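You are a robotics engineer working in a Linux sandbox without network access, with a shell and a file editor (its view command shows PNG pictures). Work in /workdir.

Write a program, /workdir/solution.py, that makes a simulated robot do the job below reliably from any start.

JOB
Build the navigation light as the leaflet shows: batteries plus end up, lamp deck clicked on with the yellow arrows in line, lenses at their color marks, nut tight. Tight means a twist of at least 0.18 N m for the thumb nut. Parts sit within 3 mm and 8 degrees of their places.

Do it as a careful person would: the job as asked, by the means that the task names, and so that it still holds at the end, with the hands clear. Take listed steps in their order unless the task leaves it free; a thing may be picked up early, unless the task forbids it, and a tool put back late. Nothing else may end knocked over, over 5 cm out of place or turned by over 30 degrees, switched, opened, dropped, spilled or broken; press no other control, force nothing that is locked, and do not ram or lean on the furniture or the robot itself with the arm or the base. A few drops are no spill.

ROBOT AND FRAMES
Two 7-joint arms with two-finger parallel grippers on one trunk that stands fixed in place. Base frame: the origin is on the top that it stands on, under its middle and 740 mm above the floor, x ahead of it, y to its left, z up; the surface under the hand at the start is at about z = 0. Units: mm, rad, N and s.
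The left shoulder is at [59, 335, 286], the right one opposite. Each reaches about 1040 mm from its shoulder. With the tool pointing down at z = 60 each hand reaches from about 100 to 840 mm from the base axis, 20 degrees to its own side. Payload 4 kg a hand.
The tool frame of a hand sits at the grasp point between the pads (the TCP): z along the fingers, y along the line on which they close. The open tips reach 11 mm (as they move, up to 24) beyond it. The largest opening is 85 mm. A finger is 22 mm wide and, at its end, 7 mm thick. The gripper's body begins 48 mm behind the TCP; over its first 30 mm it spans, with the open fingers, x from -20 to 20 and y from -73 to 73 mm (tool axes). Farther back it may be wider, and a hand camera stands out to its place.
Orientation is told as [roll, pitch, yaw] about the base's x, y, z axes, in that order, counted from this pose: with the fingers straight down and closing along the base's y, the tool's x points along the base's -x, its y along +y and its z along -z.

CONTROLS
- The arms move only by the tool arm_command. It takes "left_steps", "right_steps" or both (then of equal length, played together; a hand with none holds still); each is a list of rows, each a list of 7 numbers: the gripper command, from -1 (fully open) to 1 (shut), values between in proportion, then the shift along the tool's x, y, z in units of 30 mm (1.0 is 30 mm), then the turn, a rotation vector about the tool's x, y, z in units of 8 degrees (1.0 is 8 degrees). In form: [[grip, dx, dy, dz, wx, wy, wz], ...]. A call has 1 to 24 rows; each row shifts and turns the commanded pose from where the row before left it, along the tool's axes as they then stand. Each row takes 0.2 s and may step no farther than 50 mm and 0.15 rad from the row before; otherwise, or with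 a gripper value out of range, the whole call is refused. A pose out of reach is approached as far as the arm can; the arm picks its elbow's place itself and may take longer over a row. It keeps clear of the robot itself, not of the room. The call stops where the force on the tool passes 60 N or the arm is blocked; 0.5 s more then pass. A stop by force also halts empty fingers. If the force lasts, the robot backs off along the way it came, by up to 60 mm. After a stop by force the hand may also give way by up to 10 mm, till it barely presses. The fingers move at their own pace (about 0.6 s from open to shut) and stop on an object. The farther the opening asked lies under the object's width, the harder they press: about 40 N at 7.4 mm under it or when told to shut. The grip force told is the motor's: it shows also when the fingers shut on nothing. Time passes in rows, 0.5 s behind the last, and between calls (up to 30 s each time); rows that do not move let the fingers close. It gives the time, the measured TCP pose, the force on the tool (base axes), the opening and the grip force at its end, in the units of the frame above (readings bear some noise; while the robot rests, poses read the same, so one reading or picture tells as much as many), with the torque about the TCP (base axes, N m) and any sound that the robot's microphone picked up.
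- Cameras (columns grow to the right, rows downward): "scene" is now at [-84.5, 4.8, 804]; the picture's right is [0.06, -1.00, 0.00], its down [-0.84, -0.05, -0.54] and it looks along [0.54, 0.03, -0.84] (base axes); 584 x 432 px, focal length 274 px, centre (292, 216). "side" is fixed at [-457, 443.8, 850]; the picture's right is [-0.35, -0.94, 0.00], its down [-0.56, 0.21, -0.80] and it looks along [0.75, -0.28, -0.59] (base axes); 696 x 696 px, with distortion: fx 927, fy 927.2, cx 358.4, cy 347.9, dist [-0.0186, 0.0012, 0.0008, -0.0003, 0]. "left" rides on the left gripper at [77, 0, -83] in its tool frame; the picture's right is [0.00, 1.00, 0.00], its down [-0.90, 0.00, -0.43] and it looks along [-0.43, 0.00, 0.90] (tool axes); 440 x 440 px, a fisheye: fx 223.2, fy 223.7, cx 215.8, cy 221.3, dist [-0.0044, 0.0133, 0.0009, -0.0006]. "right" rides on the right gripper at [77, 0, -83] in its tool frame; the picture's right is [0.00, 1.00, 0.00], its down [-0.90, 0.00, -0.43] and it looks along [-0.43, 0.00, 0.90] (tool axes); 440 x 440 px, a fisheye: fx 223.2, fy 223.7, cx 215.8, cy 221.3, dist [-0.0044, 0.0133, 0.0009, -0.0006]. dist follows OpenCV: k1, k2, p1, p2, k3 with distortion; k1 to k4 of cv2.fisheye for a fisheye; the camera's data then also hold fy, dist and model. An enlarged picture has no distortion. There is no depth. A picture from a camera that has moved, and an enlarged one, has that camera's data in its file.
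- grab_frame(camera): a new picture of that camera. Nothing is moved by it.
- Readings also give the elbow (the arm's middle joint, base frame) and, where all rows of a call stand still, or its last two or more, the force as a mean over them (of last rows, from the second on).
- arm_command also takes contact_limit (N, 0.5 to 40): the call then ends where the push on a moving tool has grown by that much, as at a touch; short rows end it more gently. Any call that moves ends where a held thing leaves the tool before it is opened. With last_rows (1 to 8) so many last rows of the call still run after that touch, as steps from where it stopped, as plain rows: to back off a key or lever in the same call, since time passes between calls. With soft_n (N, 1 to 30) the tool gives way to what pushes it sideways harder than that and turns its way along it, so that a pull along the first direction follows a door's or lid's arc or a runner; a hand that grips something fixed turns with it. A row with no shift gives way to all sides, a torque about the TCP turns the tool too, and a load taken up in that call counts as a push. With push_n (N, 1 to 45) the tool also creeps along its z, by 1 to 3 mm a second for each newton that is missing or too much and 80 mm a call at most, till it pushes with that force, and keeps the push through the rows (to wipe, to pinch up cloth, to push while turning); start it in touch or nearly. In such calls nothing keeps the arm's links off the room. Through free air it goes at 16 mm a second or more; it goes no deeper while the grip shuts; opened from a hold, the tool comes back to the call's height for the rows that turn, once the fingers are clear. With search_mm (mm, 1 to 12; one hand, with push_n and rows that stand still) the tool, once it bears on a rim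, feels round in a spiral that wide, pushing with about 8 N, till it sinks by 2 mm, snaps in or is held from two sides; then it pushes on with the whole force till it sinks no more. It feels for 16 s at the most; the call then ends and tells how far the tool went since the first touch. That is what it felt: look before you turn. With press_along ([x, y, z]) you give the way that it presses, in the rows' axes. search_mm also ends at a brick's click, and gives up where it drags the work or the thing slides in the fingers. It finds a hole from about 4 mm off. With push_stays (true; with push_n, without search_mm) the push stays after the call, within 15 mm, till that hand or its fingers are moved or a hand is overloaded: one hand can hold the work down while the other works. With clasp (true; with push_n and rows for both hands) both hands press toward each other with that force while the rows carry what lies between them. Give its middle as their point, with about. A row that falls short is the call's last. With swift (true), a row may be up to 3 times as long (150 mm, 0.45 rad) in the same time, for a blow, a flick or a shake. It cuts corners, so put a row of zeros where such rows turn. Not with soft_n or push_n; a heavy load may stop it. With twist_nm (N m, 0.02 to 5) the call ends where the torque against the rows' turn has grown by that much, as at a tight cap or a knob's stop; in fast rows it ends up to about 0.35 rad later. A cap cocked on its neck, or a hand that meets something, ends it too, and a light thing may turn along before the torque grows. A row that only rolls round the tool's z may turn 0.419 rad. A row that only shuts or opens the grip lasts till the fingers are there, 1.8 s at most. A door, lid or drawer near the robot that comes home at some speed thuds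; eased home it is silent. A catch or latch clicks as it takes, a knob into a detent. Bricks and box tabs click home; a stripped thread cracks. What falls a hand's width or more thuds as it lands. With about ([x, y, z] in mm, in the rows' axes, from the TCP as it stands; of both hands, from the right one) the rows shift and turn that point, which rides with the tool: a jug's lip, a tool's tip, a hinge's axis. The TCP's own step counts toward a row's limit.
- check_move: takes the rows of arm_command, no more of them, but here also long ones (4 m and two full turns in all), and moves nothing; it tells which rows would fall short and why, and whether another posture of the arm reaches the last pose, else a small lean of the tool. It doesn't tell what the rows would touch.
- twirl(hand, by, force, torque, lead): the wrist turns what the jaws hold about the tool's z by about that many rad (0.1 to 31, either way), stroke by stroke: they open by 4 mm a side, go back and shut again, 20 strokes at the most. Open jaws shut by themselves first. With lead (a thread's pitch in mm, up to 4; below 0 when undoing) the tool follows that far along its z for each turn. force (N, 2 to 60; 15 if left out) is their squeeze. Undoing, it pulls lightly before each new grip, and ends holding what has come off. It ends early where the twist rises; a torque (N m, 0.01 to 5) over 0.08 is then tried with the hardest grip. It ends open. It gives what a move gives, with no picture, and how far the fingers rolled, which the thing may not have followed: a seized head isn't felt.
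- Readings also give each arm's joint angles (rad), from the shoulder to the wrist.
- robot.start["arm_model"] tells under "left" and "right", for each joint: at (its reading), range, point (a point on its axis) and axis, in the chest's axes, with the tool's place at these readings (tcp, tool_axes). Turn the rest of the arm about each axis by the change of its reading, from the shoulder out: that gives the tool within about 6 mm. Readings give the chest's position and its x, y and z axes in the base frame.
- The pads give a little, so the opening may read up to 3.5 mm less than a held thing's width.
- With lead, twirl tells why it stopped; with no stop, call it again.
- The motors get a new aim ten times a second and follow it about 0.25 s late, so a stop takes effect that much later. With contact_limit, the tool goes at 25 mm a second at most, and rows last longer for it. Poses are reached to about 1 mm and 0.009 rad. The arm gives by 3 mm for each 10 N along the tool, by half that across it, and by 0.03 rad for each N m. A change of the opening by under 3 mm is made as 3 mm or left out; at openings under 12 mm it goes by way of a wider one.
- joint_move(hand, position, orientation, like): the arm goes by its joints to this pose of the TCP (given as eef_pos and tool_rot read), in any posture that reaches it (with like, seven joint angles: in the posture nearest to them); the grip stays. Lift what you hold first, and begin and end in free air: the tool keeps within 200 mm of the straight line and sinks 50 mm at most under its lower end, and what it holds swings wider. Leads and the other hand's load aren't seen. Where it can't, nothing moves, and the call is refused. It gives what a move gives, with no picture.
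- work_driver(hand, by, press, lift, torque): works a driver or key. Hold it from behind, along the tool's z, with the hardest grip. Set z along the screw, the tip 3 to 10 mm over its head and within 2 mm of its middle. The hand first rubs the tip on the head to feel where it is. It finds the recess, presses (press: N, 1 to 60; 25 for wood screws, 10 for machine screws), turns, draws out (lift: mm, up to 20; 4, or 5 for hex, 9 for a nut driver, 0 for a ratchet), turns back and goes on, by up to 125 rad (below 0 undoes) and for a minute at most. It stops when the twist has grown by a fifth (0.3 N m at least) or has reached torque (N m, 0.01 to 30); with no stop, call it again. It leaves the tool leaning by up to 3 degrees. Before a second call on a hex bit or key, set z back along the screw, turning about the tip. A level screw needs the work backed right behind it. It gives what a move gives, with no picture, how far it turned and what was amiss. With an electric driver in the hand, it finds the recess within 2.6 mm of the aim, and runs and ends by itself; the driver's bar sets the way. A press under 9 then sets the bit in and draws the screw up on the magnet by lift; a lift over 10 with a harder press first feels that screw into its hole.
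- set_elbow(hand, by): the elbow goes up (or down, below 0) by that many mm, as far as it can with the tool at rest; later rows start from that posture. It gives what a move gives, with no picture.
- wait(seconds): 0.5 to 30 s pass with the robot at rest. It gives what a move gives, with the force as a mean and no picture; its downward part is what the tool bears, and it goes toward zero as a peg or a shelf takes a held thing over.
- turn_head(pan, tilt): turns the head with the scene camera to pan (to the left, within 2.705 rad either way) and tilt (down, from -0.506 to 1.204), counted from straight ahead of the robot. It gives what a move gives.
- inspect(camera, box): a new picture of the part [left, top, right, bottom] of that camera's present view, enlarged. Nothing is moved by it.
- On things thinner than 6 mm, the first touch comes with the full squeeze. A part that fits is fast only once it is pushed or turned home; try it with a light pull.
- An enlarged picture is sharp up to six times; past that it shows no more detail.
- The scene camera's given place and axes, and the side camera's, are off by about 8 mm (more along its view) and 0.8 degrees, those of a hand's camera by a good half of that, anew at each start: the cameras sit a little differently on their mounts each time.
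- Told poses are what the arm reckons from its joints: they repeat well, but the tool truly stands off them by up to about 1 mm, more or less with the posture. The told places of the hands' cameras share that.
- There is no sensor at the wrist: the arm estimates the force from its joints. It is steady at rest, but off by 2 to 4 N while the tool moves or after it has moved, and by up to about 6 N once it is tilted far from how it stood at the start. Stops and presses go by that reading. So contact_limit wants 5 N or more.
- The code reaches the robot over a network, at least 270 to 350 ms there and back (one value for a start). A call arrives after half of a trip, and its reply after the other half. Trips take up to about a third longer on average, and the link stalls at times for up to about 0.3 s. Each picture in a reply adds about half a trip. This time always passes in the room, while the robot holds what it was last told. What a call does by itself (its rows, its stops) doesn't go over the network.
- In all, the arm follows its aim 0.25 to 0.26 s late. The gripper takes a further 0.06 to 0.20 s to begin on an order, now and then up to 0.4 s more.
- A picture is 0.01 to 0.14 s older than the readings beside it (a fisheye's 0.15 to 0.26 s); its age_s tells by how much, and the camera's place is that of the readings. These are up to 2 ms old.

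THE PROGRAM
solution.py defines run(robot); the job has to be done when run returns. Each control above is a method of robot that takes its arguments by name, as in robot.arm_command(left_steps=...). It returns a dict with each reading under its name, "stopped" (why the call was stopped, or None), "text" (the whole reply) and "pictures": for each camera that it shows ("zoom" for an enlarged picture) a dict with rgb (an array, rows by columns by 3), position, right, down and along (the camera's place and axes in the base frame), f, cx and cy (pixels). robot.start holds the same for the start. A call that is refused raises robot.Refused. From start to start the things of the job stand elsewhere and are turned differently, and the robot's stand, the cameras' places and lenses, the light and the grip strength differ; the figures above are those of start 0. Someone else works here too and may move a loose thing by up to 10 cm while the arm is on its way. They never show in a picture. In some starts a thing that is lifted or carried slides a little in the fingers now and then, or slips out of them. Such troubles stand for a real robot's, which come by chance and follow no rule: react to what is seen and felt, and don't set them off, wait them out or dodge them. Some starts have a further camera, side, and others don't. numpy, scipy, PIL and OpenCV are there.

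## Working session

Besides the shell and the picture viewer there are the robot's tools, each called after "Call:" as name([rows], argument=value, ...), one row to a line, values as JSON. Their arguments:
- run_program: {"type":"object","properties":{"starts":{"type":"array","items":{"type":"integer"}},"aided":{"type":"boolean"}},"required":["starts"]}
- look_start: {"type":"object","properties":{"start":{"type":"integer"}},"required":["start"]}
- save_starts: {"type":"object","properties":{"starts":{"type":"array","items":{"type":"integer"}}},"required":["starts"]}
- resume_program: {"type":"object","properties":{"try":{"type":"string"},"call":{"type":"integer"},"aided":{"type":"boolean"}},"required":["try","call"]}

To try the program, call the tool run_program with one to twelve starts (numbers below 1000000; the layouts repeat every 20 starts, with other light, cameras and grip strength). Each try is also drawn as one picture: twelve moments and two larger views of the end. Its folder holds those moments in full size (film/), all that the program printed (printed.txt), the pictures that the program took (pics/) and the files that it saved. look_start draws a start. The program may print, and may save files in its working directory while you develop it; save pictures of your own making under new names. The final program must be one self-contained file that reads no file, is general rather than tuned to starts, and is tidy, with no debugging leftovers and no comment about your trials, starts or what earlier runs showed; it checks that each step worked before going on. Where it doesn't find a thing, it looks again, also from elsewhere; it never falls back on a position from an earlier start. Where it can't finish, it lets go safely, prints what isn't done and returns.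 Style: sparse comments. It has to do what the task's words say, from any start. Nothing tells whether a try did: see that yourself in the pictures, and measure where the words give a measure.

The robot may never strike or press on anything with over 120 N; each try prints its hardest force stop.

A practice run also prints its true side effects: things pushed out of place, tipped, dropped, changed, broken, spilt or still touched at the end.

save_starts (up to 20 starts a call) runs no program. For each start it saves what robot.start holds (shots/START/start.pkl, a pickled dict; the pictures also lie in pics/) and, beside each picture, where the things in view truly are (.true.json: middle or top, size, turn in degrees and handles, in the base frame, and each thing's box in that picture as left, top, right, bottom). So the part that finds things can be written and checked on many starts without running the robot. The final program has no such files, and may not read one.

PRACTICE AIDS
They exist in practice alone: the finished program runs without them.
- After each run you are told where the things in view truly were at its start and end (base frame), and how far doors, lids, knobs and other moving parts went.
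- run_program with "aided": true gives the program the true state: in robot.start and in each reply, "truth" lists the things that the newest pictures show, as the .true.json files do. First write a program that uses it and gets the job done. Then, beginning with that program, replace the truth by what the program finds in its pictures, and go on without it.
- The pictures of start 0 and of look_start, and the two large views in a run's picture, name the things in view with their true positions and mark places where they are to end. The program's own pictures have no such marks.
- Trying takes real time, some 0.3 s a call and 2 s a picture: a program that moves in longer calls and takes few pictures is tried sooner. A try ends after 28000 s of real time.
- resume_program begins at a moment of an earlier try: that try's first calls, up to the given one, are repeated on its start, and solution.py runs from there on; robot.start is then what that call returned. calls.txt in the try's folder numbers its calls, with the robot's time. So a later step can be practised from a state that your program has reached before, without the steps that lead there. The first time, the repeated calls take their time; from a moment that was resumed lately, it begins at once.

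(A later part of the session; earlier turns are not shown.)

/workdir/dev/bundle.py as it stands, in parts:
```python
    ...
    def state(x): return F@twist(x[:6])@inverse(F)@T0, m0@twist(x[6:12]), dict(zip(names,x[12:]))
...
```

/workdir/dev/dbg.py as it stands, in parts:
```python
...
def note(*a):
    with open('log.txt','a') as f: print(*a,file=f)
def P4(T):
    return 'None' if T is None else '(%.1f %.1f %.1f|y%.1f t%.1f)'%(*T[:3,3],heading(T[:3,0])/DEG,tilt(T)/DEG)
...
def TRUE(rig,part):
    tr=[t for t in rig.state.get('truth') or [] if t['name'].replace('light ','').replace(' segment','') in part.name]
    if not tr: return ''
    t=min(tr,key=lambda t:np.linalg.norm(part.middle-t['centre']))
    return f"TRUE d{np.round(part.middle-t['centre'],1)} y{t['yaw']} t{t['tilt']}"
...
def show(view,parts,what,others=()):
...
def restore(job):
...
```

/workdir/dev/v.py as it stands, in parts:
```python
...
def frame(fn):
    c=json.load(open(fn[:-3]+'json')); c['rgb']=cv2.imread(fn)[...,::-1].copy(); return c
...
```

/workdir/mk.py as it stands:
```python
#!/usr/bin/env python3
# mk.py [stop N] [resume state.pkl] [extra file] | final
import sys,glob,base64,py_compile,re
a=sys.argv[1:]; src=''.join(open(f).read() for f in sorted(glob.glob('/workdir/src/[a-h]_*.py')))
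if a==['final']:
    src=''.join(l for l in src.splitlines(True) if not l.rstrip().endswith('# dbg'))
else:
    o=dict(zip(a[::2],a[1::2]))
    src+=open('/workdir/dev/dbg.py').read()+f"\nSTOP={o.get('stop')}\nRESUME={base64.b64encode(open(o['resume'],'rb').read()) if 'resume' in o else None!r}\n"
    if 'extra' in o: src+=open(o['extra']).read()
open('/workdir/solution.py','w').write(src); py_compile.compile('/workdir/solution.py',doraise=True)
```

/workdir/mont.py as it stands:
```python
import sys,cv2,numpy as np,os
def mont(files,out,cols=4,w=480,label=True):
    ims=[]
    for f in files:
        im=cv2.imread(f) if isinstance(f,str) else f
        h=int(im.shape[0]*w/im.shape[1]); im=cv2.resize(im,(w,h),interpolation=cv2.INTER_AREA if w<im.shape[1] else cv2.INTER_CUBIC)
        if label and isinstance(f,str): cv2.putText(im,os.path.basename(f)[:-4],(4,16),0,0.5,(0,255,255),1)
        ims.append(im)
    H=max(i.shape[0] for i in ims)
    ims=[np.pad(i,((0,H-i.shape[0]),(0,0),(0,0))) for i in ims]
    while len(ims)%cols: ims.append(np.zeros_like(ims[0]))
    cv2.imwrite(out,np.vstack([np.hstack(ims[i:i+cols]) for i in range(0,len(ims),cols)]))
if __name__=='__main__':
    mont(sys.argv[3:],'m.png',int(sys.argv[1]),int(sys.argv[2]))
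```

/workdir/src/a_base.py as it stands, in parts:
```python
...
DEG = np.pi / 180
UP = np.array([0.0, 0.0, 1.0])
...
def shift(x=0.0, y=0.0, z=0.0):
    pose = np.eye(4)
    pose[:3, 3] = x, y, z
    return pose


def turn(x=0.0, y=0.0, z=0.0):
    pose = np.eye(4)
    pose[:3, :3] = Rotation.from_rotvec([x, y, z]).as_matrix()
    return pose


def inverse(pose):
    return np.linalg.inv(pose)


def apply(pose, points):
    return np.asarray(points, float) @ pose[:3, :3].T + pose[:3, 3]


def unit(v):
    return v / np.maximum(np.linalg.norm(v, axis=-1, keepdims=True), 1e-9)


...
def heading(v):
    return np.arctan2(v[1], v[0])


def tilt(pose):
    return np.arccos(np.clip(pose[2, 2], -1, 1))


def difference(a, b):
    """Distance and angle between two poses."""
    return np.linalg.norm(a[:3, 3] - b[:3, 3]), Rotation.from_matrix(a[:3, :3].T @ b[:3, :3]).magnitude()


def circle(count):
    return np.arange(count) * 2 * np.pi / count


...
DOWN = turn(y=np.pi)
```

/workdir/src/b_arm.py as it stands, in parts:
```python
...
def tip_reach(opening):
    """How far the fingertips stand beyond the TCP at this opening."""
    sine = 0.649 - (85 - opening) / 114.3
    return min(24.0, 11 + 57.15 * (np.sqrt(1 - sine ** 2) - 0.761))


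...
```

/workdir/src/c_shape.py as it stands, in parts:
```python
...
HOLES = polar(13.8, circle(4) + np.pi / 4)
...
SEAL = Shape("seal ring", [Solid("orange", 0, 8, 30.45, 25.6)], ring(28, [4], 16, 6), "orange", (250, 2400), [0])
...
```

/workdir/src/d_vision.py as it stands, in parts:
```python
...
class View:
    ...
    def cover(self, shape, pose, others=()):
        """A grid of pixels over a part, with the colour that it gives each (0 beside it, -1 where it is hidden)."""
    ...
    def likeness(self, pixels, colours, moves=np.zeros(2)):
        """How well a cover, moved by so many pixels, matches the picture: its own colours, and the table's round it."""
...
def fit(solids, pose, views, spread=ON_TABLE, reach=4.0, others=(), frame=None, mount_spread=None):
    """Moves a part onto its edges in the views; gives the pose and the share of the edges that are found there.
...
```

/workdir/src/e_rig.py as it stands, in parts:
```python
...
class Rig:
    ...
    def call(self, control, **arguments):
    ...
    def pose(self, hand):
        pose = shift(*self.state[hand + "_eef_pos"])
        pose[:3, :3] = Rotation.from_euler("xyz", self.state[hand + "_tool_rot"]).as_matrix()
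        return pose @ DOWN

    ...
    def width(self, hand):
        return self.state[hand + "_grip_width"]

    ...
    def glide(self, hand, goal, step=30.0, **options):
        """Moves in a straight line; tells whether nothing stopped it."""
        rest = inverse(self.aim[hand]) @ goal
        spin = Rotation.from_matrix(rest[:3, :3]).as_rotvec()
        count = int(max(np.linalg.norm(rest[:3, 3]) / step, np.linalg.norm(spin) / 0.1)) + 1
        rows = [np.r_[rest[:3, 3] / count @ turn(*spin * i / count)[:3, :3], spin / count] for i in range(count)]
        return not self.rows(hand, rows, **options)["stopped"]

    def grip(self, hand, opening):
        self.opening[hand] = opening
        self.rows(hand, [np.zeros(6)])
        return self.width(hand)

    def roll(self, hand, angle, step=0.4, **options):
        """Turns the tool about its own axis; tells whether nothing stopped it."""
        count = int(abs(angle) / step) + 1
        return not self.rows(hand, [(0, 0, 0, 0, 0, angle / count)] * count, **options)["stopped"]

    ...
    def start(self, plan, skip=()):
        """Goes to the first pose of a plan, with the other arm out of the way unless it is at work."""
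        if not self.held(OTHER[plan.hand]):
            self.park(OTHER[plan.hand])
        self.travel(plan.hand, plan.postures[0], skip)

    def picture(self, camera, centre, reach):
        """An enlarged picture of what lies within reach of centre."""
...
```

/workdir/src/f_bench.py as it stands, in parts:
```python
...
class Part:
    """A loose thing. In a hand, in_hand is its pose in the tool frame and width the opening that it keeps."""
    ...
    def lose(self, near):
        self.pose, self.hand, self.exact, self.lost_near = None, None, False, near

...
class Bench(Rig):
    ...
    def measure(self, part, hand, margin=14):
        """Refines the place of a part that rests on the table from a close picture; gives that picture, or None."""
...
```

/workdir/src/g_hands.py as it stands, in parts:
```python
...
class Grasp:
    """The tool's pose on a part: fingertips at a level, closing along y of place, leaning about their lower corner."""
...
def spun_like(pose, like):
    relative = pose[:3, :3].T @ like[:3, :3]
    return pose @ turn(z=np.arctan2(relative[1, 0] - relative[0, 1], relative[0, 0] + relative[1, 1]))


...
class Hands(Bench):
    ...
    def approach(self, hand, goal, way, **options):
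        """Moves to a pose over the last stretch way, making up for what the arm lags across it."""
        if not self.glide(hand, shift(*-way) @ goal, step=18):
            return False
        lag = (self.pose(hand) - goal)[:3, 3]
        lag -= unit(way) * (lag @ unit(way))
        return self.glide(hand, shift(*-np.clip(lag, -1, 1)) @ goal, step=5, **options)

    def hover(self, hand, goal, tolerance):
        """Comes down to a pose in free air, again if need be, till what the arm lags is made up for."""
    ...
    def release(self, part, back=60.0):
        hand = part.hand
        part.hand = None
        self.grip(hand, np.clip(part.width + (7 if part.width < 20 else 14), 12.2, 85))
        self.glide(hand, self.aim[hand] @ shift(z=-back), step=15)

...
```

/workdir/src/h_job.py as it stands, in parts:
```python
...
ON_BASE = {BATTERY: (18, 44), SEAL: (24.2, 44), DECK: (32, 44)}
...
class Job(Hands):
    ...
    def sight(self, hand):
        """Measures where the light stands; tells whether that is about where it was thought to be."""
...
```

View /workdir/m.png

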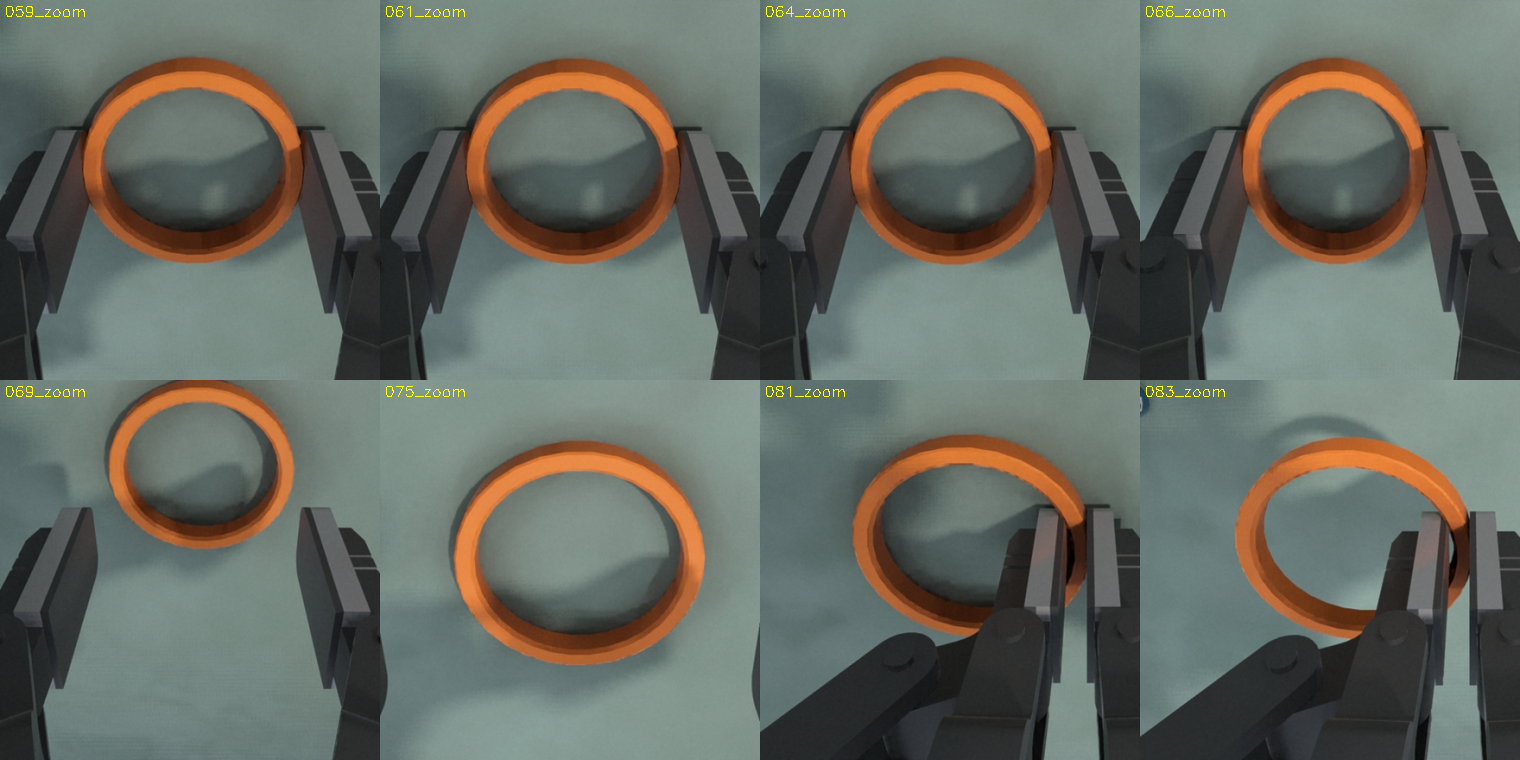

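```bash
cd /workdir && grep -n ' 13[0-6] \|^13[0-6] ' runs/026_start22/calls.txt; head -5 runs/026_start22/calls.txt; cat > dev/x_seal.py <<'X'

def tr(job,name):
    return [(t['centre'],t['yaw'],t['tilt']) for t in job.state.get('truth') or [] if name in t['name']]
def run(robot):
    warnings.simplefilter("ignore")
    job=Job(robot); restore(job); h='left'
    part=next(p for p in job.parts if p.shape is SEAL)
    g=Grasp(0.8,60.9)
    plans=job.plans(h,[[part.pose@turn(z=y)@g.pose@shift(z=-85),part.pose@turn(z=y)@g.pose] for y in circle(12)],0,76,[part])
    job.start(plans[0]); job.grip(h,76); job.measure(part,h,26)
    for tw in (.03,.06,.1,.15,.2):
        for s in (1,-1):
            b=job.pose(h); job.roll(h,s*0.8,0.1,twist_nm=tw); note('free twist',tw,s,round(difference(b,job.pose(h))[1],2))
        job.start(plans[0])
    job.measure(part,h,26)
    for w in (60,58.5,56,52):
        part.pose=spun_like(part.pose,job.pose(h)@inverse(g.pose))
        tool=part.pose@Grasp(0.8,w).pose
        job.approach(h,tool,32*tool[:3,2],contact_limit=9)
        job.grip(h,w); job.glide(h,shift(z=25)@job.aim[h],step=10)
        job.picture(h,part.middle+(0,0,25),45); note('lift',w,job.width(h),job.state[h+'_grip_force'],tr(job,'seal'))
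        job.glide(h,shift(z=-24)@job.aim[h],step=5,contact_limit=6); job.grip(h,76); job.glide(h,shift(z=80)@job.aim[h]); part.exact=False; job.measure(part,h,26)
X
./mk.py resume runs/026_start22/state_133.pkl extra dev/x_seal.py
```

```text
130:130 217.1 s arm_command
131:131 218.9 s arm_command
132:132 219.3 s inspect
133:133 220.2 s inspect
134:134 223.5 s joint_move
135:135 225.0 s arm_command
136:136 225.4 s inspect
1 1.5 s arm_command
2 3.2 s arm_command
3 7.0 s joint_move
4 9.8 s joint_move
5 11.4 s turn_head
```

Call:
resume_program(try="026_start22", call=133, aided=true)

```text
start 22: the program ran to its end; ended at 306 s after 55 calls; force stops 0; side effects: none; picture: runs/027_start22/film.png
truly, at the start (base frame, mm): light base middle [284.0, 115.0, 22.0], turned -40.0 degrees; battery middle [272.0, 216.0, 25.0], turned -79.0 degrees; battery middle [544.0, 392.0, 25.0], turned -130.0 degrees; battery middle [360.0, -2.0, 25.0], turned -171.0 degrees; battery middle [255.0, -87.0, 25.0], turned 13.0 degrees; seal ring middle [444.0, -13.0, 4.0], turned 73.0 degrees; lamp ring middle [296.0, -11.0, 10.0], turned -86.0 degrees; lens segment middle [496.0, 73.0, 18.0], turned 127.0 degrees; lens segment middle [530.0, 223.0, 18.0], turned 37.0 degrees; lens segment middle [490.0, 291.0, 18.0], turned -69.0 degrees; lid middle [285.0, -175.0, 8.0], turned 19.0 degrees; lamp deck middle [167.0, -182.0, 32.0], turned -36.0 degrees; thumb nut middle [426.0, -258.0, 8.0], turned -48.0 degrees; navigation light leaflet middle [651.0, -92.0, 133.0], turned -92.0 degrees; cell block middle [420.0, 168.0, 9.0], turned -90.0 degrees
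truly, at the end (base frame, mm): light base middle [284.0, 115.0, 22.0], turned -40.0 degrees; battery middle [282.0, 129.0, 43.0], turned -104.0 degrees; battery middle [270.0, 114.0, 43.0], turned 74.0 degrees; battery middle [285.0, 102.0, 43.0], turned -156.0 degrees; battery middle [298.0, 117.0, 43.0], turned -42.0 degrees; seal ring middle [440.0, -16.0, 4.0], turned 72.0 degrees; lamp ring middle [296.0, -11.0, 10.0], turned -86.0 degrees; lens segment middle [496.0, 73.0, 18.0], turned 127.0 degrees; lens segment middle [530.0, 223.0, 18.0], turned 37.0 degrees; lens segment middle [490.0, 291.0, 18.0], turned -69.0 degrees; lid middle [285.0, -175.0, 8.0], turned 19.0 degrees; lamp deck middle [167.0, -182.0, 32.0], turned -36.0 degrees; thumb nut middle [426.0, -258.0, 8.0], turned -48.0 degrees; cell block middle [420.0, 168.0, 9.0], turned -90.0 degrees; navigation light leaflet middle [651.0, -92.0, 133.0], turned -92.0 degrees
```

```bash
cd /workdir && d=$(ls -d runs/* | tail -1); grep -v '^  #' $d/log.txt | cut -c1-200; cat $d/printed.txt | tail; python mont.py 4 380 $d/pics/*zoom.png
```

```text
   measure seal ring 0.94 (442.0 -14.6 0.0|y-0.0 t0.0) was (446.4 -17.4 0.0|y0.0 t0.0) TRUE d[ 2.4 -4.4  0. ] y73.0 t0
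free twist 0.03 1 0.8
free twist 0.03 -1 0.03
free twist 0.06 1 0.04
free twist 0.06 -1 0.07
free twist 0.1 1 0.08
free twist 0.1 -1 0.55
free twist 0.15 1 0.8
free twist 0.15 -1 0.8
free twist 0.2 1 0.8
free twist 0.2 -1 0.8
   measure seal ring 0.94 (441.9 -14.6 0.0|y-0.0 t0.0) was (442.0 -14.6 0.0|y-0.0 t0.0) TRUE d[-2.  -1.6  0. ] y73.0 t0
lift 60 60.0 0.1 [([443.0, -14.0, 29.0], 73.0, 0)]
   measure seal ring 0.94 (441.4 -15.5 0.0|y149.9 t0.0) was (441.9 -14.6 0.0|y149.9 t0.0) TRUE d[-1.1 -0.6  0. ] y73.0 t0
lift 58.5 59.2 0.1 [([442.0, -15.0, 4.0], 72.0, 0)]
   measure seal ring 0.94 (440.1 -16.3 0.0|y149.9 t0.0) was (441.4 -15.5 0.0|y149.9 t0.0) TRUE d[-0.6 -0.5  0. ] y72.0 t0
lift 56 56.0 0.1 [([441.0, -15.0, 4.0], 72.0, 0)]
   measure seal ring 0.93 (439.4 -16.5 0.0|y149.9 t0.0) was (440.1 -16.3 0.0|y149.9 t0.0) TRUE d[-0.9 -1.3  0. ] y72.0 t0
lift 52 52.0 0.0 [([440.0, -16.0, 4.0], 72.0, 0)]
   measure seal ring 0.95 (438.7 -17.5 0.0|y149.9 t0.0) was (439.4 -16.5 0.0|y149.9 t0.0) TRUE d[-0.6 -0.5  0. ] y72.0 t0
```

```bash
cd /workdir && d=$(ls -d runs/* | tail -1); grep -A40 'free twist 0.2 -1' $d/log.txt | cut -c1-170
```

```text
free twist 0.2 -1 0.8
  #151 [255.0] joint l  p[446.5, -16.8, 104.6] r[0.001, 0.002, 2.616] F[0.2, -0.3, 0.2] Tz-0.19 w76.0/0.0  
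   measure seal ring 0.94 (441.9 -14.6 0.0|y-0.0 t0.0) was (442.0 -14.6 0.0|y-0.0 t0.0) TRUE d[-2.  -1.6  0. ] y73.0 t0
  #153 [257.1] arm_c l  p[441.2, -15.2, 51.2] r[0.001, 0.0, 2.616] F[2.2, 0.6, 0.4] Tz-0.28 w76.0/0.1  
  #154 [259.4] arm_c l {'contact_limit': 9} p[442.2, -13.9, 19.7] r[0.001, 0.002, 2.616] F[1.6, -0.3, 0.7] Tz-0.13 w76.0/0.1  
  #155 [261.0] arm_c l  p[442.1, -14.0, 19.8] r[0.001, 0.002, 2.616] F[1.8, -0.2, 0.8] Tz-0.14 w60.0/0.2  
  #156 [262.4] arm_c l  p[442.1, -14.4, 45.1] r[0.001, 0.002, 2.616] F[0.2, 0.3, -2.4] Tz-0.09 w60.0/0.1  
lift 60 60.0 0.1 [([443.0, -14.0, 29.0], 73.0, 0)]
  #158 [264.8] arm_c l {'contact_limit': 6} p[442.2, -14.3, 20.5] r[0.001, 0.0, 2.616] F[1.1, 0.1, -0.5] Tz-0.14 w60.0/0.7  
  #159 [266.1] arm_c l  p[442.2, -14.6, 20.7] r[0.001, 0.002, 2.616] F[1.1, 0.1, -0.3] Tz-0.13 w76.0/0.1  
  #160 [267.5] arm_c l  p[442.4, -14.5, 100.5] r[0.001, 0.002, 2.616] F[1.1, 1.1, -2.1] Tz-0.22 w76.0/0.0  
   measure seal ring 0.94 (441.4 -15.5 0.0|y149.9 t0.0) was (441.9 -14.6 0.0|y149.9 t0.0) TRUE d[-1.1 -0.6  0. ] y73.0 t0
  #162 [269.6] arm_c l  p[440.6, -15.3, 51.7] r[0.001, 0.0, 2.616] F[0.8, 0.5, -0.6] Tz-0.09 w76.0/0.2  
  #163 [271.8] arm_c l {'contact_limit': 9} p[441.4, -16.1, 20.2] r[0.001, 0.0, 2.616] F[0.6, 1.6, -0.5] Tz-0.21 w76.0/0.1  
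  #164 [273.1] arm_c l  p[441.3, -16.1, 20.1] r[0.001, 0.002, 2.616] F[0.6, 1.6, -0.5] Tz-0.21 w59.6/0.6  
  #165 [274.5] arm_c l  p[441.4, -16.0, 44.7] r[0.001, 0.002, 2.616] F[-0.6, 1.1, -0.8] Tz-0.29 w59.2/0.1  
lift 58.5 59.2 0.1 [([442.0, -15.0, 4.0], 72.0, 0)]
  #167 [277.1] arm_c l {'contact_limit': 6} p[442.3, -16.2, 26.4] r[0.0, 0.002, 2.616] F[0.6, 0.8, -0.2] Tz-0.29 w59.2/0.5 STOP:stopped in row 5 (left hand): the force on
  #168 [278.4] arm_c l  p[441.8, -16.3, 26.5] r[0.001, 0.002, 2.616] F[0.1, 0.6, -0.6] Tz-0.3 w76.0/0.1  
  #169 [279.8] arm_c l  p[442.1, -16.5, 106.6] r[0.001, 0.002, 2.616] F[0.7, 1.3, -0.8] Tz-0.1 w76.0/0.1  
   measure seal ring 0.94 (440.1 -16.3 0.0|y149.9 t0.0) was (441.4 -15.5 0.0|y149.9 t0.0) TRUE d[-0.6 -0.5  0. ] y72.0 t0
  #171 [281.9] arm_c l  p[439.6, -16.8, 52.8] r[0.0, -0.002, 2.616] F[-0.8, 1.5, 0.6] Tz-0.1 w76.0/0.1  
  #172 [284.1] arm_c l {'contact_limit': 9} p[439.9, -15.7, 21.3] r[0.0, -0.002, 2.616] F[0.1, 0.7, 0.8] Tz-0.18 w76.0/0.2  
  #173 [285.4] arm_c l  p[440.0, -15.9, 21.3] r[0.0, -0.002, 2.616] F[0.1, 0.6, 1.2] Tz-0.15 w56.4/0.5  
  #174 [286.8] arm_c l  p[439.9, -15.2, 45.7] r[0.0, -0.002, 2.616] F[-0.3, 0.3, -1.2] Tz-0.21 w56.0/0.1  
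lift 56 56.0 0.1 [([441.0, -15.0, 4.0], 72.0, 0)]
  #176 [289.4] arm_c l {'contact_limit': 6} p[440.1, -16.0, 27.8] r[0.0, -0.002, 2.616] F[-1.2, 1.7, 0.7] Tz-0.14 w56.0/0.4 STOP:stopped in row 5 (left hand): the force o
  #177 [290.9] arm_c l  p[440.2, -15.9, 27.7] r[0.0, -0.002, 2.616] F[-0.8, 1.6, -0.3] Tz-0.12 w76.0/0.0  
  #178 [292.4] arm_c l  p[440.2, -15.5, 107.6] r[0.0, 0.0, 2.616] F[1.0, 1.6, -1.2] Tz-0.22 w76.0/0.0  
   measure seal ring 0.93 (439.4 -16.5 0.0|y149.9 t0.0) was (440.1 -16.3 0.0|y149.9 t0.0) TRUE d[-0.9 -1.3  0. ] y72.0 t0
  #180 [294.9] arm_c l  p[439.0, -16.1, 53.8] r[0.0, -0.002, 2.616] F[0.2, 0.3, -0.8] Tz-0.11 w76.0/0.0  
  #181 [297.1] arm_c l {'contact_limit': 9} p[439.1, -16.1, 21.4] r[0.0, -0.002, 2.616] F[1.4, 0.3, -0.1] Tz-0.05 w76.0/0.1  
  #182 [298.4] arm_c l  p[439.2, -16.1, 21.7] r[0.0, -0.002, 2.616] F[1.3, 0.0, 0.1] Tz-0.1 w52.4/0.6  
  #183 [299.8] arm_c l  p[439.5, -16.0, 46.3] r[0.0, -0.002, 2.616] F[-0.1, 0.3, -0.6] Tz-0.21 w52.0/0.0  
lift 52 52.0 0.0 [([440.0, -16.0, 4.0], 72.0, 0)]
  #185 [302.4] arm_c l {'contact_limit': 6} p[439.4, -16.5, 28.7] r[0.0, -0.002, 2.616] F[0.8, 1.6, 1.5] Tz-0.11 w52.0/0.0 STOP:stopped in row 5 (left hand): the force on
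  #186 [303.6] arm_c l  p[439.3, -16.5, 28.5] r[0.0, -0.002, 2.616] F[0.5, 1.2, 0.3] Tz-0.1 w76.0/0.0  
  #187 [305.0] arm_c l  p[439.3, -16.5, 108.8] r[0.002, 0.0, 2.616] F[0.6, 0.8, -0.7] Tz-0.11 w76.0/0.1  
   measure seal ring 0.95 (438.7 -17.5 0.0|y149.9 t0.0) was (439.4 -16.5 0.0|y149.9 t0.0) TRUE d[-0.6 -0.5  0. ] y72.0 t0
```

View /workdir/m.png

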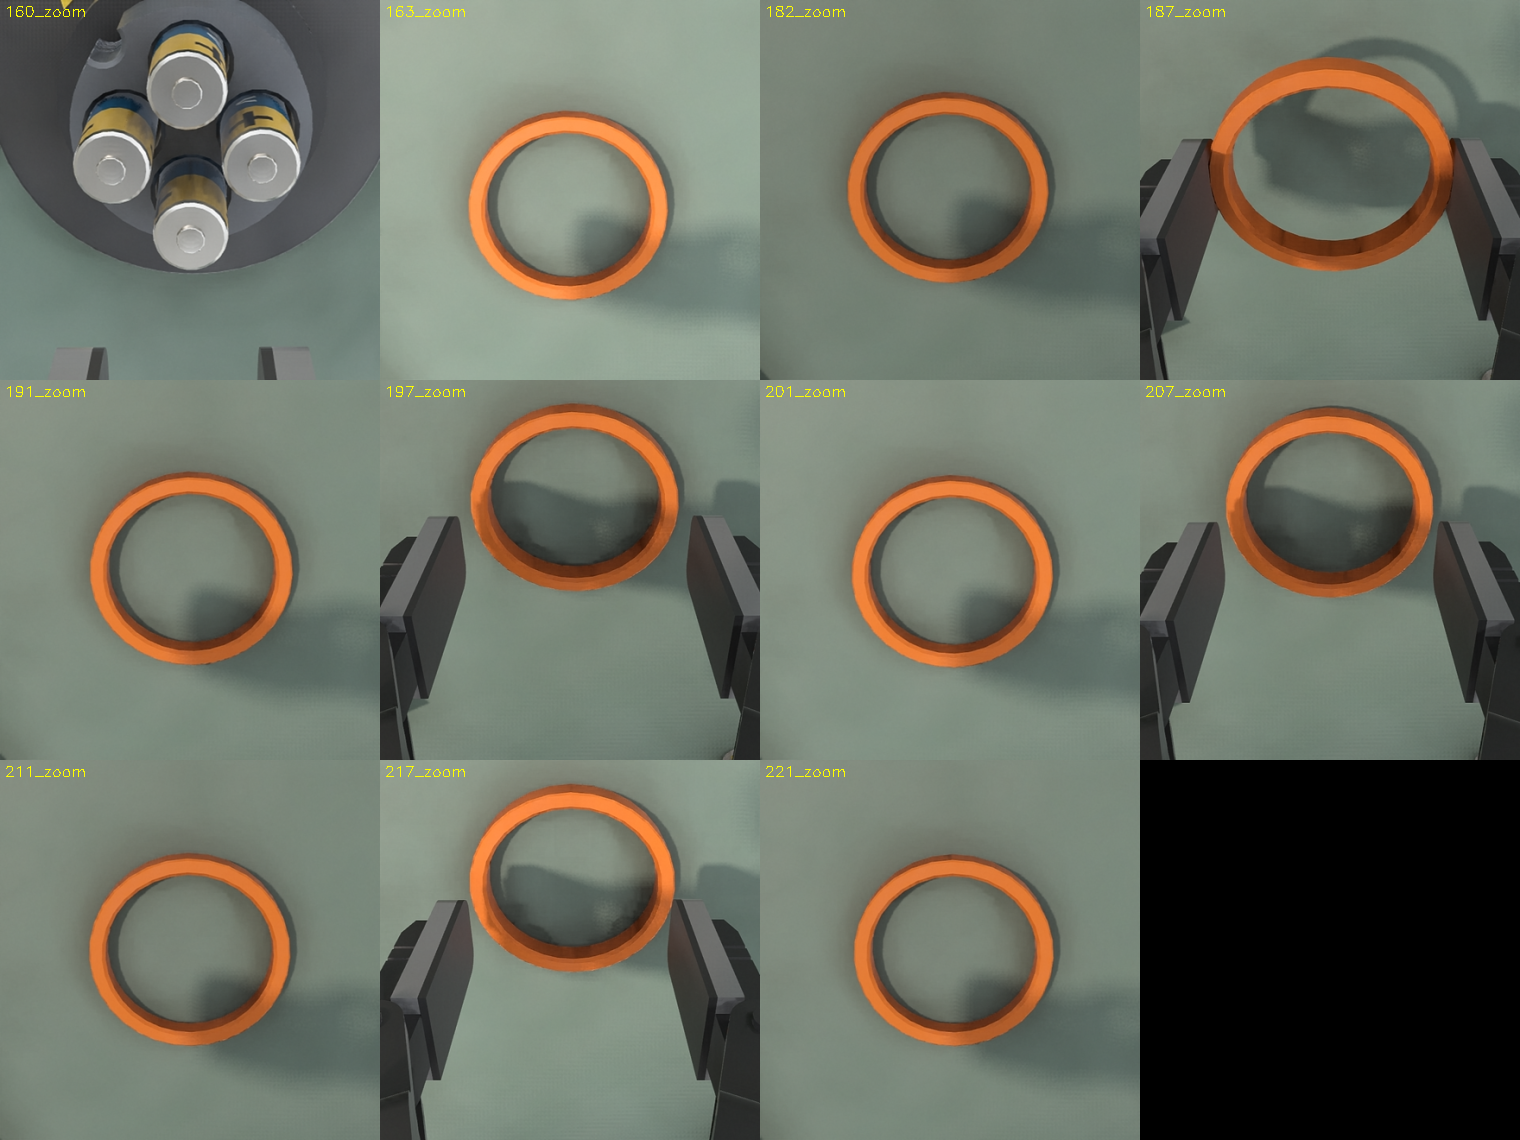

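```bash
cd /workdir && cat > dev/x_seal.py <<'X'

def tr(job,name):
    return [(t['centre'],t['yaw'],t['tilt']) for t in job.state.get('truth') or [] if name in t['name']]
def run(robot):
    warnings.simplefilter("ignore")
    job=Job(robot); restore(job); h='left'
    part=next(p for p in job.parts if p.shape is SEAL)
    g=Grasp(0.8,60.9)
    plans=job.plans(h,[[part.pose@turn(z=y)@g.pose@shift(z=-85),part.pose@turn(z=y)@g.pose] for y in circle(12)],0,76,[part])
    job.start(plans[0]); job.grip(h,76); job.measure(part,h,26)
    for w,yaw in ((60.4,0),(60,7),(60,4),(59.6,0),(60,-9),(59,0),(58,0),(57,0),(48,0),(42,0),(35,0),(60.4,5),(60,3)):
        part.pose=spun_like(part.pose,job.pose(h)@inverse(g.pose))@turn(z=yaw*DEG)
        tool=part.pose@Grasp(0.8,w).pose
        job.approach(h,tool,32*tool[:3,2],contact_limit=9)
        job.grip(h,w); a=(job.width(h),job.state[h+'_grip_force']); job.call('wait',seconds=1); b=(job.width(h),job.state[h+'_grip_force'])
        job.glide(h,shift(z=25)@job.aim[h],step=5)
        job.picture(h,part.middle+(0,0,25),45); note('lift',w,a,b,job.width(h),job.state[h+'_grip_force'],tr(job,'seal'))
        up=tr(job,'seal')[0][0][2]>12
        if up:
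            job.glide(h,shift(z=60)@job.aim[h],step=30); job.glide(h,shift(z=-60)@job.aim[h],step=30)
            job.call('wait',seconds=5); job.picture(h,part.middle+(0,0,25),45); note('   later',job.width(h),job.state[h+'_grip_force'],tr(job,'seal'))
            job.glide(h,shift(z=-24)@job.aim[h],step=5,contact_limit=6)
        job.grip(h,76); job.glide(h,shift(z=80 if up else 56)@job.aim[h]); part.exact=False; job.measure(part,h,26)
X
./mk.py resume runs/026_start22/state_133.pkl extra dev/x_seal.py
```

```text
(no output)
```

Call:
resume_program(try="026_start22", call=133, aided=true)

```text
start 22: the program ran to its end; ended at 393 s after 120 calls; force stops 0; side effects: none; picture: runs/028_start22/film.png
truly, at the start (base frame, mm): light base middle [284.0, 115.0, 22.0], turned -40.0 degrees; battery middle [272.0, 216.0, 25.0], turned -79.0 degrees; battery middle [544.0, 392.0, 25.0], turned -130.0 degrees; battery middle [360.0, -2.0, 25.0], turned -171.0 degrees; battery middle [255.0, -87.0, 25.0], turned 13.0 degrees; seal ring middle [444.0, -13.0, 4.0], turned 73.0 degrees; lamp ring middle [296.0, -11.0, 10.0], turned -86.0 degrees; lens segment middle [496.0, 73.0, 18.0], turned 127.0 degrees; lens segment middle [530.0, 223.0, 18.0], turned 37.0 degrees; lens segment middle [490.0, 291.0, 18.0], turned -69.0 degrees; lid middle [285.0, -175.0, 8.0], turned 19.0 degrees; lamp deck middle [167.0, -182.0, 32.0], turned -36.0 degrees; thumb nut middle [426.0, -258.0, 8.0], turned -48.0 degrees; navigation light leaflet middle [651.0, -92.0, 133.0], turned -92.0 degrees; cell block middle [420.0, 168.0, 9.0], turned -90.0 degrees
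truly, at the end (base frame, mm): light base middle [284.0, 115.0, 22.0], turned -40.0 degrees; battery middle [282.0, 129.0, 43.0], turned -104.0 degrees; battery middle [270.0, 114.0, 43.0], turned 74.0 degrees; battery middle [285.0, 102.0, 43.0], turned -156.0 degrees; battery middle [298.0, 117.0, 43.0], turned -42.0 degrees; seal ring middle [436.0, -26.0, 4.0], turned 76.0 degrees; lamp ring middle [296.0, -11.0, 10.0], turned -86.0 degrees; lens segment middle [496.0, 73.0, 18.0], turned 127.0 degrees; lens segment middle [530.0, 223.0, 18.0], turned 37.0 degrees; lens segment middle [490.0, 291.0, 18.0], turned -69.0 degrees; lid middle [285.0, -175.0, 8.0], turned 19.0 degrees; lamp deck middle [167.0, -182.0, 32.0], turned -36.0 degrees; thumb nut middle [426.0, -258.0, 8.0], turned -48.0 degrees; cell block middle [420.0, 168.0, 9.0], turned -90.0 degrees; navigation light leaflet middle [651.0, -92.0, 133.0], turned -92.0 degrees
```

```bash
cd /workdir && d=$(ls -d runs/* | tail -1); grep -v '^  #\|measure' $d/log.txt | cut -c1-200; cat $d/printed.txt | tail
```

```text
lift 60.4 (60.8, 0.1) (60.8, 0.0) 60.8 0.0 [([443.0, -15.0, 4.0], 73.0, 0)]
lift 60 (60.4, 0.7) (60.4, 0.8) 60.0 0.1 [([442.0, -15.0, 4.0], 73.0, 0)]
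lift 60 (60.0, 0.1) (60.0, 0.5) 60.0 0.1 [([441.0, -16.0, 4.0], 73.0, 0)]
lift 59.6 (60.4, 0.6) (60.0, 0.0) 60.0 0.1 [([441.0, -17.0, 4.0], 74.0, 0)]
lift 60 (60.0, 0.0) (60.0, 0.1) 60.0 0.3 [([441.0, -18.0, 4.0], 74.0, 0)]
lift 59 (59.2, 0.5) (59.2, 0.1) 58.8 0.1 [([440.0, -19.0, 4.0], 74.0, 0)]
lift 58 (58.0, 0.0) (58.0, 0.1) 58.0 0.0 [([439.0, -20.0, 4.0], 75.0, 0)]
lift 57 (57.6, 0.7) (57.2, 0.5) 56.8 0.0 [([439.0, -21.0, 4.0], 75.0, 0)]
lift 48 (48.8, 2.1) (48.8, 1.6) 48.0 0.0 [([438.0, -22.0, 4.0], 75.0, 0)]
lift 42 (43.2, 1.5) (42.4, 1.8) 42.0 0.0 [([437.0, -24.0, 4.0], 75.0, 0)]
lift 35 (35.6, 2.1) (35.6, 2.0) 35.2 0.1 [([436.0, -25.0, 4.0], 75.0, 0)]
lift 60.4 (60.8, 0.1) (60.8, 0.1) 60.8 0.1 [([436.0, -26.0, 4.0], 76.0, 0)]
lift 60 (60.4, 0.3) (60.4, 0.4) 60.0 0.0 [([436.0, -26.0, 4.0], 76.0, 0)]
```

```bash
cd /workdir && cat dev/v.py; grep -h 'seal' runs/01[5-9]*/log.txt runs/022*/log.txt | grep -v 'seen\|measure\|grip' | cut -c1-170
```

```text
import sys,json,glob,time; sys.path.insert(0,'/workdir'); import mont
for f in ('a_base','b_arm','c_shape','d_vision'): exec(compile(open(f'/workdir/src/{f}.py').read(),f'/workdir/src/{f}.py','exec'))
np.set_printoptions(precision=2,suppress=True,linewidth=170)
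def frame(fn):
    c=json.load(open(fn[:-3]+'json')); c['rgb']=cv2.imread(fn)[...,::-1].copy(); return c
def M(m): return shift(*m[:3])@turn(*-np.array(m[3:])/1000)
ML=M([-2.79,-2.8,-2.89,-1.49,6.0,-1.3]); MR=M([2.78,-4.68,-3.86,11.82,-2.03,1.88])
def draw(view,items,s=2,others=()):
    im=cv2.resize(view.rgb[...,::-1].copy(),None,fx=s,fy=s,interpolation=cv2.INTER_CUBIC)
    for solids,pose,txt in items:
        P,nr,off,st,idl=view.edges(solids,pose,others,.8)
        uv=view.project(P)
        for u,o,w in zip(uv,off,st/np.maximum(idl,1e-3)):
            cv2.circle(im,tuple(np.round(((u+.5)*s-.5)*8).astype(int)),10,(255,255,0) if w>.4 and abs(o)<1.5 else (255,0,255),-1,cv2.LINE_AA,3)
        if txt and len(uv): cv2.putText(im,txt,tuple((uv.min(0)*s).astype(int)),0,.6,(0,255,255),2)
    return im
import pickle
BY={s.name:s for s in SHAPES}
def load(fn):
    d=pickle.load(open(glob.glob('/workdir/runs/'+fn)[0],'rb')); fr=d['frame']; fr['rgb']=cv2.imdecode(fr['rgb'],1)
    bodies=[(TRUNK,np.eye(4))]+([(LEAFLET,d['leaflet']@turn(x=np.pi/2))] if d['leaflet'] is not None else [])+([(finger_solids(d['width']),d['tool'])] if d['tool'] is not None else [])
    v=View(fr,d['mount'],d['tint'],bodies); v.d=d; v.poses={n:p for n,p,_,_ in d['parts']}; v.built=[(BY[n],x) for n,x in d['built']]; v.light=BASE.joined(v.built) if v.built else BASE
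    return v
pick seal ring left True cost 0.16 tool (431.1 -39.0 26.5|y150.0 t0.0) goal (282.2 114.5 24.2|y50.2 t0.0)
   confirm seal ring q0.60 (-1.4 -1.2 27.5|y-139.4 t0.2) TRUE d[-2.8  1.4 -9.5] y99.0 t27
pick seal ring left True cost 0.16 tool (431.8 -37.8 26.5|y150.0 t0.0) goal (282.2 114.5 24.2|y50.2 t0.0)
pick seal ring left True cost 0.20 tool (431.8 -37.8 26.5|y150.0 t0.0) goal (282.2 114.5 24.2|y50.2 t0.0)
   seal ring height 42.8 off [ 0.17 -0.14]
   confirm seal ring q0.45 (-1.3 1.5 27.4|y-140.0 t0.3) TRUE d[-2.8  1.2 -9.6] y104.0 t15
pick seal ring right True cost 1.20 tool (256.4 211.3 26.5|y-110.0 t0.0) goal (315.8 43.2 24.2|y178.1 t0.0)
   seal [([317.0, 42.0, 22.0], 0), ([316.0, 42.0, 41.0], 16)]
   seal pressed to 46.57505416382715
   confirm seal ring q0.32 (0.1 2.8 5.5|y0.0 t0.1) TRUE d[ 0.8 -2.  -7.3] y-57.0 t14
pick seal ring left True cost 0.11 tool (353.5 -70.1 26.5|y130.0 t0.0) goal (378.6 74.5 24.2|y-178.8 t0.0)
SETBACK the seal ring has shifted in the fingers
```

```bash
cd /workdir && cat > dev/x_seal.py <<'X'

def tr(job,name):
    return [(t['centre'],t['yaw'],t['tilt']) for t in job.state.get('truth') or [] if name in t['name']]
def seal_pose(self, hand):
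    self.sight(hand)
    base, others = self.base.pose, [self.base.body]
    view = self.picture(hand, apply(base, (0, 0, 35)), 48)
    guesses = [shift(z=z) for z in (24.2, 28, 32, 36, 44)]
    guesses += [turn(z=yaw) @ shift(x, 0, z) @ turn(y=hang * DEG) for yaw in circle(16)
                for x, z, hang in ((0, 28, 8), (0, 36, 8), (0.4, 37.5, 15), (1.3, 36, 20), (2, 37, 25), (4.5, 42.5, 11), (4, 40, 19))]
    guesses.sort(key=lambda guess: -view.likeness(*view.cover(SEAL, base @ guess, others))[0])
    fits = [fit(SEAL.solids, base @ guess, [view], np.array([2, 2, 3, 0.1, 0.1, 0.01]), 2.7, others) for guess in guesses[:5]]
    pose, quality = max(fits, key=lambda found: found[1])
    ring = Part(SEAL); ring.pose = pose; show(view, [ring], "seal", others); p=inverse(base)@pose
    note(f"   seal q{quality:.2f} {P4(p)} low@{heading(p[:2,2])/DEG:.0f} {TRUE(self, ring)} base {P4(base)}")
    return p if quality > 0.3 else None
Job.seal_pose=seal_pose
def press_seal(self,hand,pose):
    low=heading(pose[:2,2]); frame=self.base.pose@turn(z=low)
    ring=turn(z=-low)@pose
    cells=apply(turn(z=-low),np.c_[HOLES,np.zeros(4)])
    free=max(-x+np.sqrt(max(49-max(abs(y)-11.5,0)**2,0)) for x,y,_ in cells if abs(y)<18.5)+1
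    inner=max(free,-ring[0,3]+25.6*np.cos(tilt(pose))-8*np.sin(tilt(pose))-1)
    note('   inner',inner,free)
    opening=inner+27
    tools=[frame@shift((27-inner)/2)@turn(z=s*np.pi/2)@DOWN@shift(z=-tip_reach(opening)) for s in (-1,1)]
    plans = self.plans(hand, [[shift(z=z) @ tool for z in (110, 44)] for tool in tools], 0.0, opening, [self.base])
    tool = tools[plans[0].index]
    self.start(plans[0]); self.grip(hand, opening)
    self.hover(hand, shift(z=72) @ tool, 0.45)
    self.glide(hand, shift(z=44 - 72) @ self.aim[hand], step=3, contact_limit=6)
    note("   seal pressed to", self.pose(hand)[2, 3] - tip_reach(opening))
    self.picture(hand, apply(self.base.pose, (0, 0, 35)), 48); note('   T',tr(self,'seal'),tr(self,'base'))
    for k in range(3):
        self.glide(hand, shift(*-2*frame[:3,0]) @ self.aim[hand], step=1, push_n=PUSH)
        self.picture(hand, apply(self.base.pose, (0, 0, 35)), 48); note('   T',self.pose(hand)[2, 3] - tip_reach(opening),tr(self,'seal'),tr(self,'base'))
    self.glide(hand, shift(z=60) @ self.pose(hand), step=18)
Job.press_seal=press_seal
def fit_seal(self, part, goal):
    hand = part.hand
    tool=goal @ inverse(part.in_hand); out=unit((tool-goal)[:3,3]*(1,1,0))
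    axis=np.cross(UP,out)
    at=shift(*(goal[:3,3]+27*out))
    lifted=shift(*(OFF*out))@shift(z=self.base.top - 1 - goal[2, 3]) @ at@turn(*axis*PRE*DEG)@inverse(at)@tool
    note('grip side',heading(inverse(self.base.pose)[:3,:3]@out)/DEG)
    self.hover(hand, lifted, 0.3)
    self.picture(hand, part.middle, 48); note('   T',tr(self,'seal'),tr(self,'base'))
    self.release(part, 45)
    part.lose(self.base.middle)
    for _ in range(3):
        pose = self.seal_pose(hand)
        if pose[2, 3] < ON_BASE[SEAL][0] + 2.5 and tilt(pose) < 5 * DEG:
            break
        self.press_seal(hand, pose)
    return True
Job.fit_seal=fit_seal
X
cat > dev/try.sh <<'X'
#!/bin/bash
# try.sh state stop extra 'PARAMS'
cd /workdir; (cat $3; echo; echo "$4") > /tmp/x.py; ./mk.py resume $1 stop $2 extra /tmp/x.py
X
cat > dev/last.sh <<'X'
#!/bin/bash
cd /workdir; d=$(ls -d runs/* | tail -1); grep -v "^  #${1:+\\|$1}" $d/log.txt | cut -c1-210; tail -5 $d/printed.txt
X
chmod +x dev/*.sh; dev/try.sh runs/026_start21/state_172.pkl 5 dev/x_seal.py 'PRE=0;OFF=0;PUSH=6'
```

```text
(no output)
```

Call:
resume_program(try="026_start21", call=172, aided=true)

```text
start 21: the program ran to its end; ended at 390 s after 60 calls; force stops 0; side effects: none; picture: runs/029_start21/film.png
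truly, at the start (base frame, mm): light base middle [123.0, 55.0, 22.0], turned 2.0 degrees; battery middle [280.0, 10.0, 25.0], turned -66.0 degrees; battery middle [171.0, 257.0, 25.0], turned 42.0 degrees; battery middle [430.0, 40.0, 25.0], turned 90.0 degrees; battery middle [231.0, 430.0, 25.0], turned -85.0 degrees; seal ring middle [306.0, -70.0, 4.0], turned -85.0 degrees; lamp ring middle [433.0, 81.0, 10.0], turned 122.0 degrees; lens segment middle [317.0, 80.0, 18.0], turned -129.0 degrees; lens segment middle [245.0, 178.0, 18.0], turned 68.0 degrees; lens segment middle [334.0, 388.0, 18.0], turned -56.0 degrees; lid middle [71.0, -221.0, 8.0], turned 92.0 degrees; lamp deck middle [168.0, -109.0, 32.0], turned 136.0 degrees; thumb nut middle [317.0, -144.0, 8.0], turned 42.0 degrees; navigation light leaflet middle [580.0, 107.0, 133.0], turned -92.0 degrees; cell block middle [320.0, 218.0, 9.0], turned -90.0 degrees
truly, at the end (base frame, mm): light base middle [416.0, -224.0, 22.0], turned 19.0 degrees; battery middle [410.0, -236.0, 43.0], turned -122.0 degrees; battery middle [403.0, -218.0, 43.0], turned 176.0 degrees; battery middle [422.0, -211.0, 43.0], turned 94.0 degrees; battery middle [428.0, -230.0, 43.0], turned -72.0 degrees; seal ring middle [416.0, -224.0, 28.0], turned -154.0 degrees; lamp ring middle [433.0, 81.0, 10.0], turned 122.0 degrees; lens segment middle [317.0, 80.0, 18.0], turned -129.0 degrees; lens segment middle [245.0, 178.0, 18.0], turned 68.0 degrees; lens segment middle [334.0, 388.0, 18.0], turned -56.0 degrees; lid middle [71.0, -221.0, 8.0], turned 92.0 degrees; lamp deck middle [168.0, -109.0, 32.0], turned 136.0 degrees; thumb nut middle [317.0, -144.0, 8.0], turned 42.0 degrees; navigation light leaflet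 middle [580.0, 107.0, 133.0], turned -92.0 degrees
```

```bash
cd /workdir && dev/last.sh 'measure\|   grip'
```

```text
STATE 172 4
pick seal ring right True cost 0.14 tool (292.4 -91.2 26.5|y-30.0 t0.0) goal (415.8 -223.9 24.2|y108.6 t0.0)
grip side 60.436451619346336
   T [([416.0, -224.0, 71.0], -157.0, 0)] [([416.0, -224.0, 22.0], 19.0, 0)]
   seal q0.92 (-0.0 0.9 37.8|y66.9 t25.6) low@71 TRUE d[ 0.3 -0.3 -0.6] y-155.0 t25 base (415.9 -224.0 -0.0|y108.4 t0.0)
   inner 20.4327644663499 20.4327644663499
   seal pressed to 51.252568055670935
   T [([413.0, -224.0, 48.0], -156.0, 0)] [([416.0, -224.0, 22.0], 19.0, 0)]
   T 51.05256805567093 [([413.0, -224.0, 48.0], -156.0, 1)] [([416.0, -224.0, 22.0], 19.0, 0)]
   T 51.05256805567093 [([413.0, -224.0, 48.0], -156.0, 1)] [([416.0, -224.0, 22.0], 19.0, 0)]
   T 50.35256805567093 [([413.0, -224.0, 48.0], -156.0, 0)] [([416.0, -224.0, 22.0], 19.0, 0)]
   seal q0.92 (0.0 0.4 38.0|y91.9 t22.0) low@75 TRUE d[-0.3 -0.4  0.7] y-155.0 t22 base (415.6 -224.3 -0.0|y108.4 t0.0)
   inner 19.932056897347234 19.932056897347234
   seal pressed to 44.368556025548024
   T [([416.0, -224.0, 28.0], -154.0, 0)] [([416.0, -224.0, 22.0], 19.0, 0)]
   T 43.168556025548035 [([416.0, -224.0, 28.0], -154.0, 0)] [([416.0, -224.0, 22.0], 19.0, 0)]
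   T 43.168556025548035 [([416.0, -224.0, 28.0], -154.0, 0)] [([416.0, -224.0, 22.0], 19.0, 0)]
   T 43.168556025548035 [([416.0, -224.0, 28.0], -154.0, 0)] [([416.0, -224.0, 22.0], 19.0, 0)]
   seal q0.92 (0.0 -0.1 25.1|y-112.6 t2.6) low@-98 TRUE d[0.2 0.1 1.1] y-154.0 t0 base (415.9 -224.0 -0.0|y108.4 t0.0)
STATE 232 5
```

```bash
cd /workdir && dev/try.sh runs/026_start21/state_172.pkl 5 dev/x_seal.py 'PRE=0;OFF=-2;PUSH=6'
```

```text
(no output)
```

Call:
resume_program(try="026_start21", call=172, aided=true)

```text
start 21: the program ran to its end; ended at 391 s after 60 calls; force stops 0; side effects: none; picture: runs/030_start21/film.png
truly, at the start (base frame, mm): light base middle [123.0, 55.0, 22.0], turned 2.0 degrees; battery middle [280.0, 10.0, 25.0], turned -66.0 degrees; battery middle [171.0, 257.0, 25.0], turned 42.0 degrees; battery middle [430.0, 40.0, 25.0], turned 90.0 degrees; battery middle [231.0, 430.0, 25.0], turned -85.0 degrees; seal ring middle [306.0, -70.0, 4.0], turned -85.0 degrees; lamp ring middle [433.0, 81.0, 10.0], turned 122.0 degrees; lens segment middle [317.0, 80.0, 18.0], turned -129.0 degrees; lens segment middle [245.0, 178.0, 18.0], turned 68.0 degrees; lens segment middle [334.0, 388.0, 18.0], turned -56.0 degrees; lid middle [71.0, -221.0, 8.0], turned 92.0 degrees; lamp deck middle [168.0, -109.0, 32.0], turned 136.0 degrees; thumb nut middle [317.0, -144.0, 8.0], turned 42.0 degrees; navigation light leaflet middle [580.0, 107.0, 133.0], turned -92.0 degrees; cell block middle [320.0, 218.0, 9.0], turned -90.0 degrees
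truly, at the end (base frame, mm): light base middle [416.0, -223.0, 22.0], turned 19.0 degrees; battery middle [410.0, -235.0, 43.0], turned -122.0 degrees; battery middle [403.0, -217.0, 43.0], turned 176.0 degrees; battery middle [422.0, -211.0, 43.0], turned 94.0 degrees; battery middle [427.0, -229.0, 43.0], turned -71.0 degrees; seal ring middle [416.0, -223.0, 28.0], turned -164.0 degrees; lamp ring middle [433.0, 81.0, 10.0], turned 122.0 degrees; lens segment middle [317.0, 80.0, 18.0], turned -129.0 degrees; lens segment middle [245.0, 178.0, 18.0], turned 68.0 degrees; lens segment middle [334.0, 388.0, 18.0], turned -56.0 degrees; lid middle [71.0, -221.0, 8.0], turned 92.0 degrees; lamp deck middle [168.0, -109.0, 32.0], turned 136.0 degrees; thumb nut middle [317.0, -144.0, 8.0], turned 42.0 degrees; navigation light leaflet middle [580.0, 107.0, 133.0], turned -92.0 degrees
```

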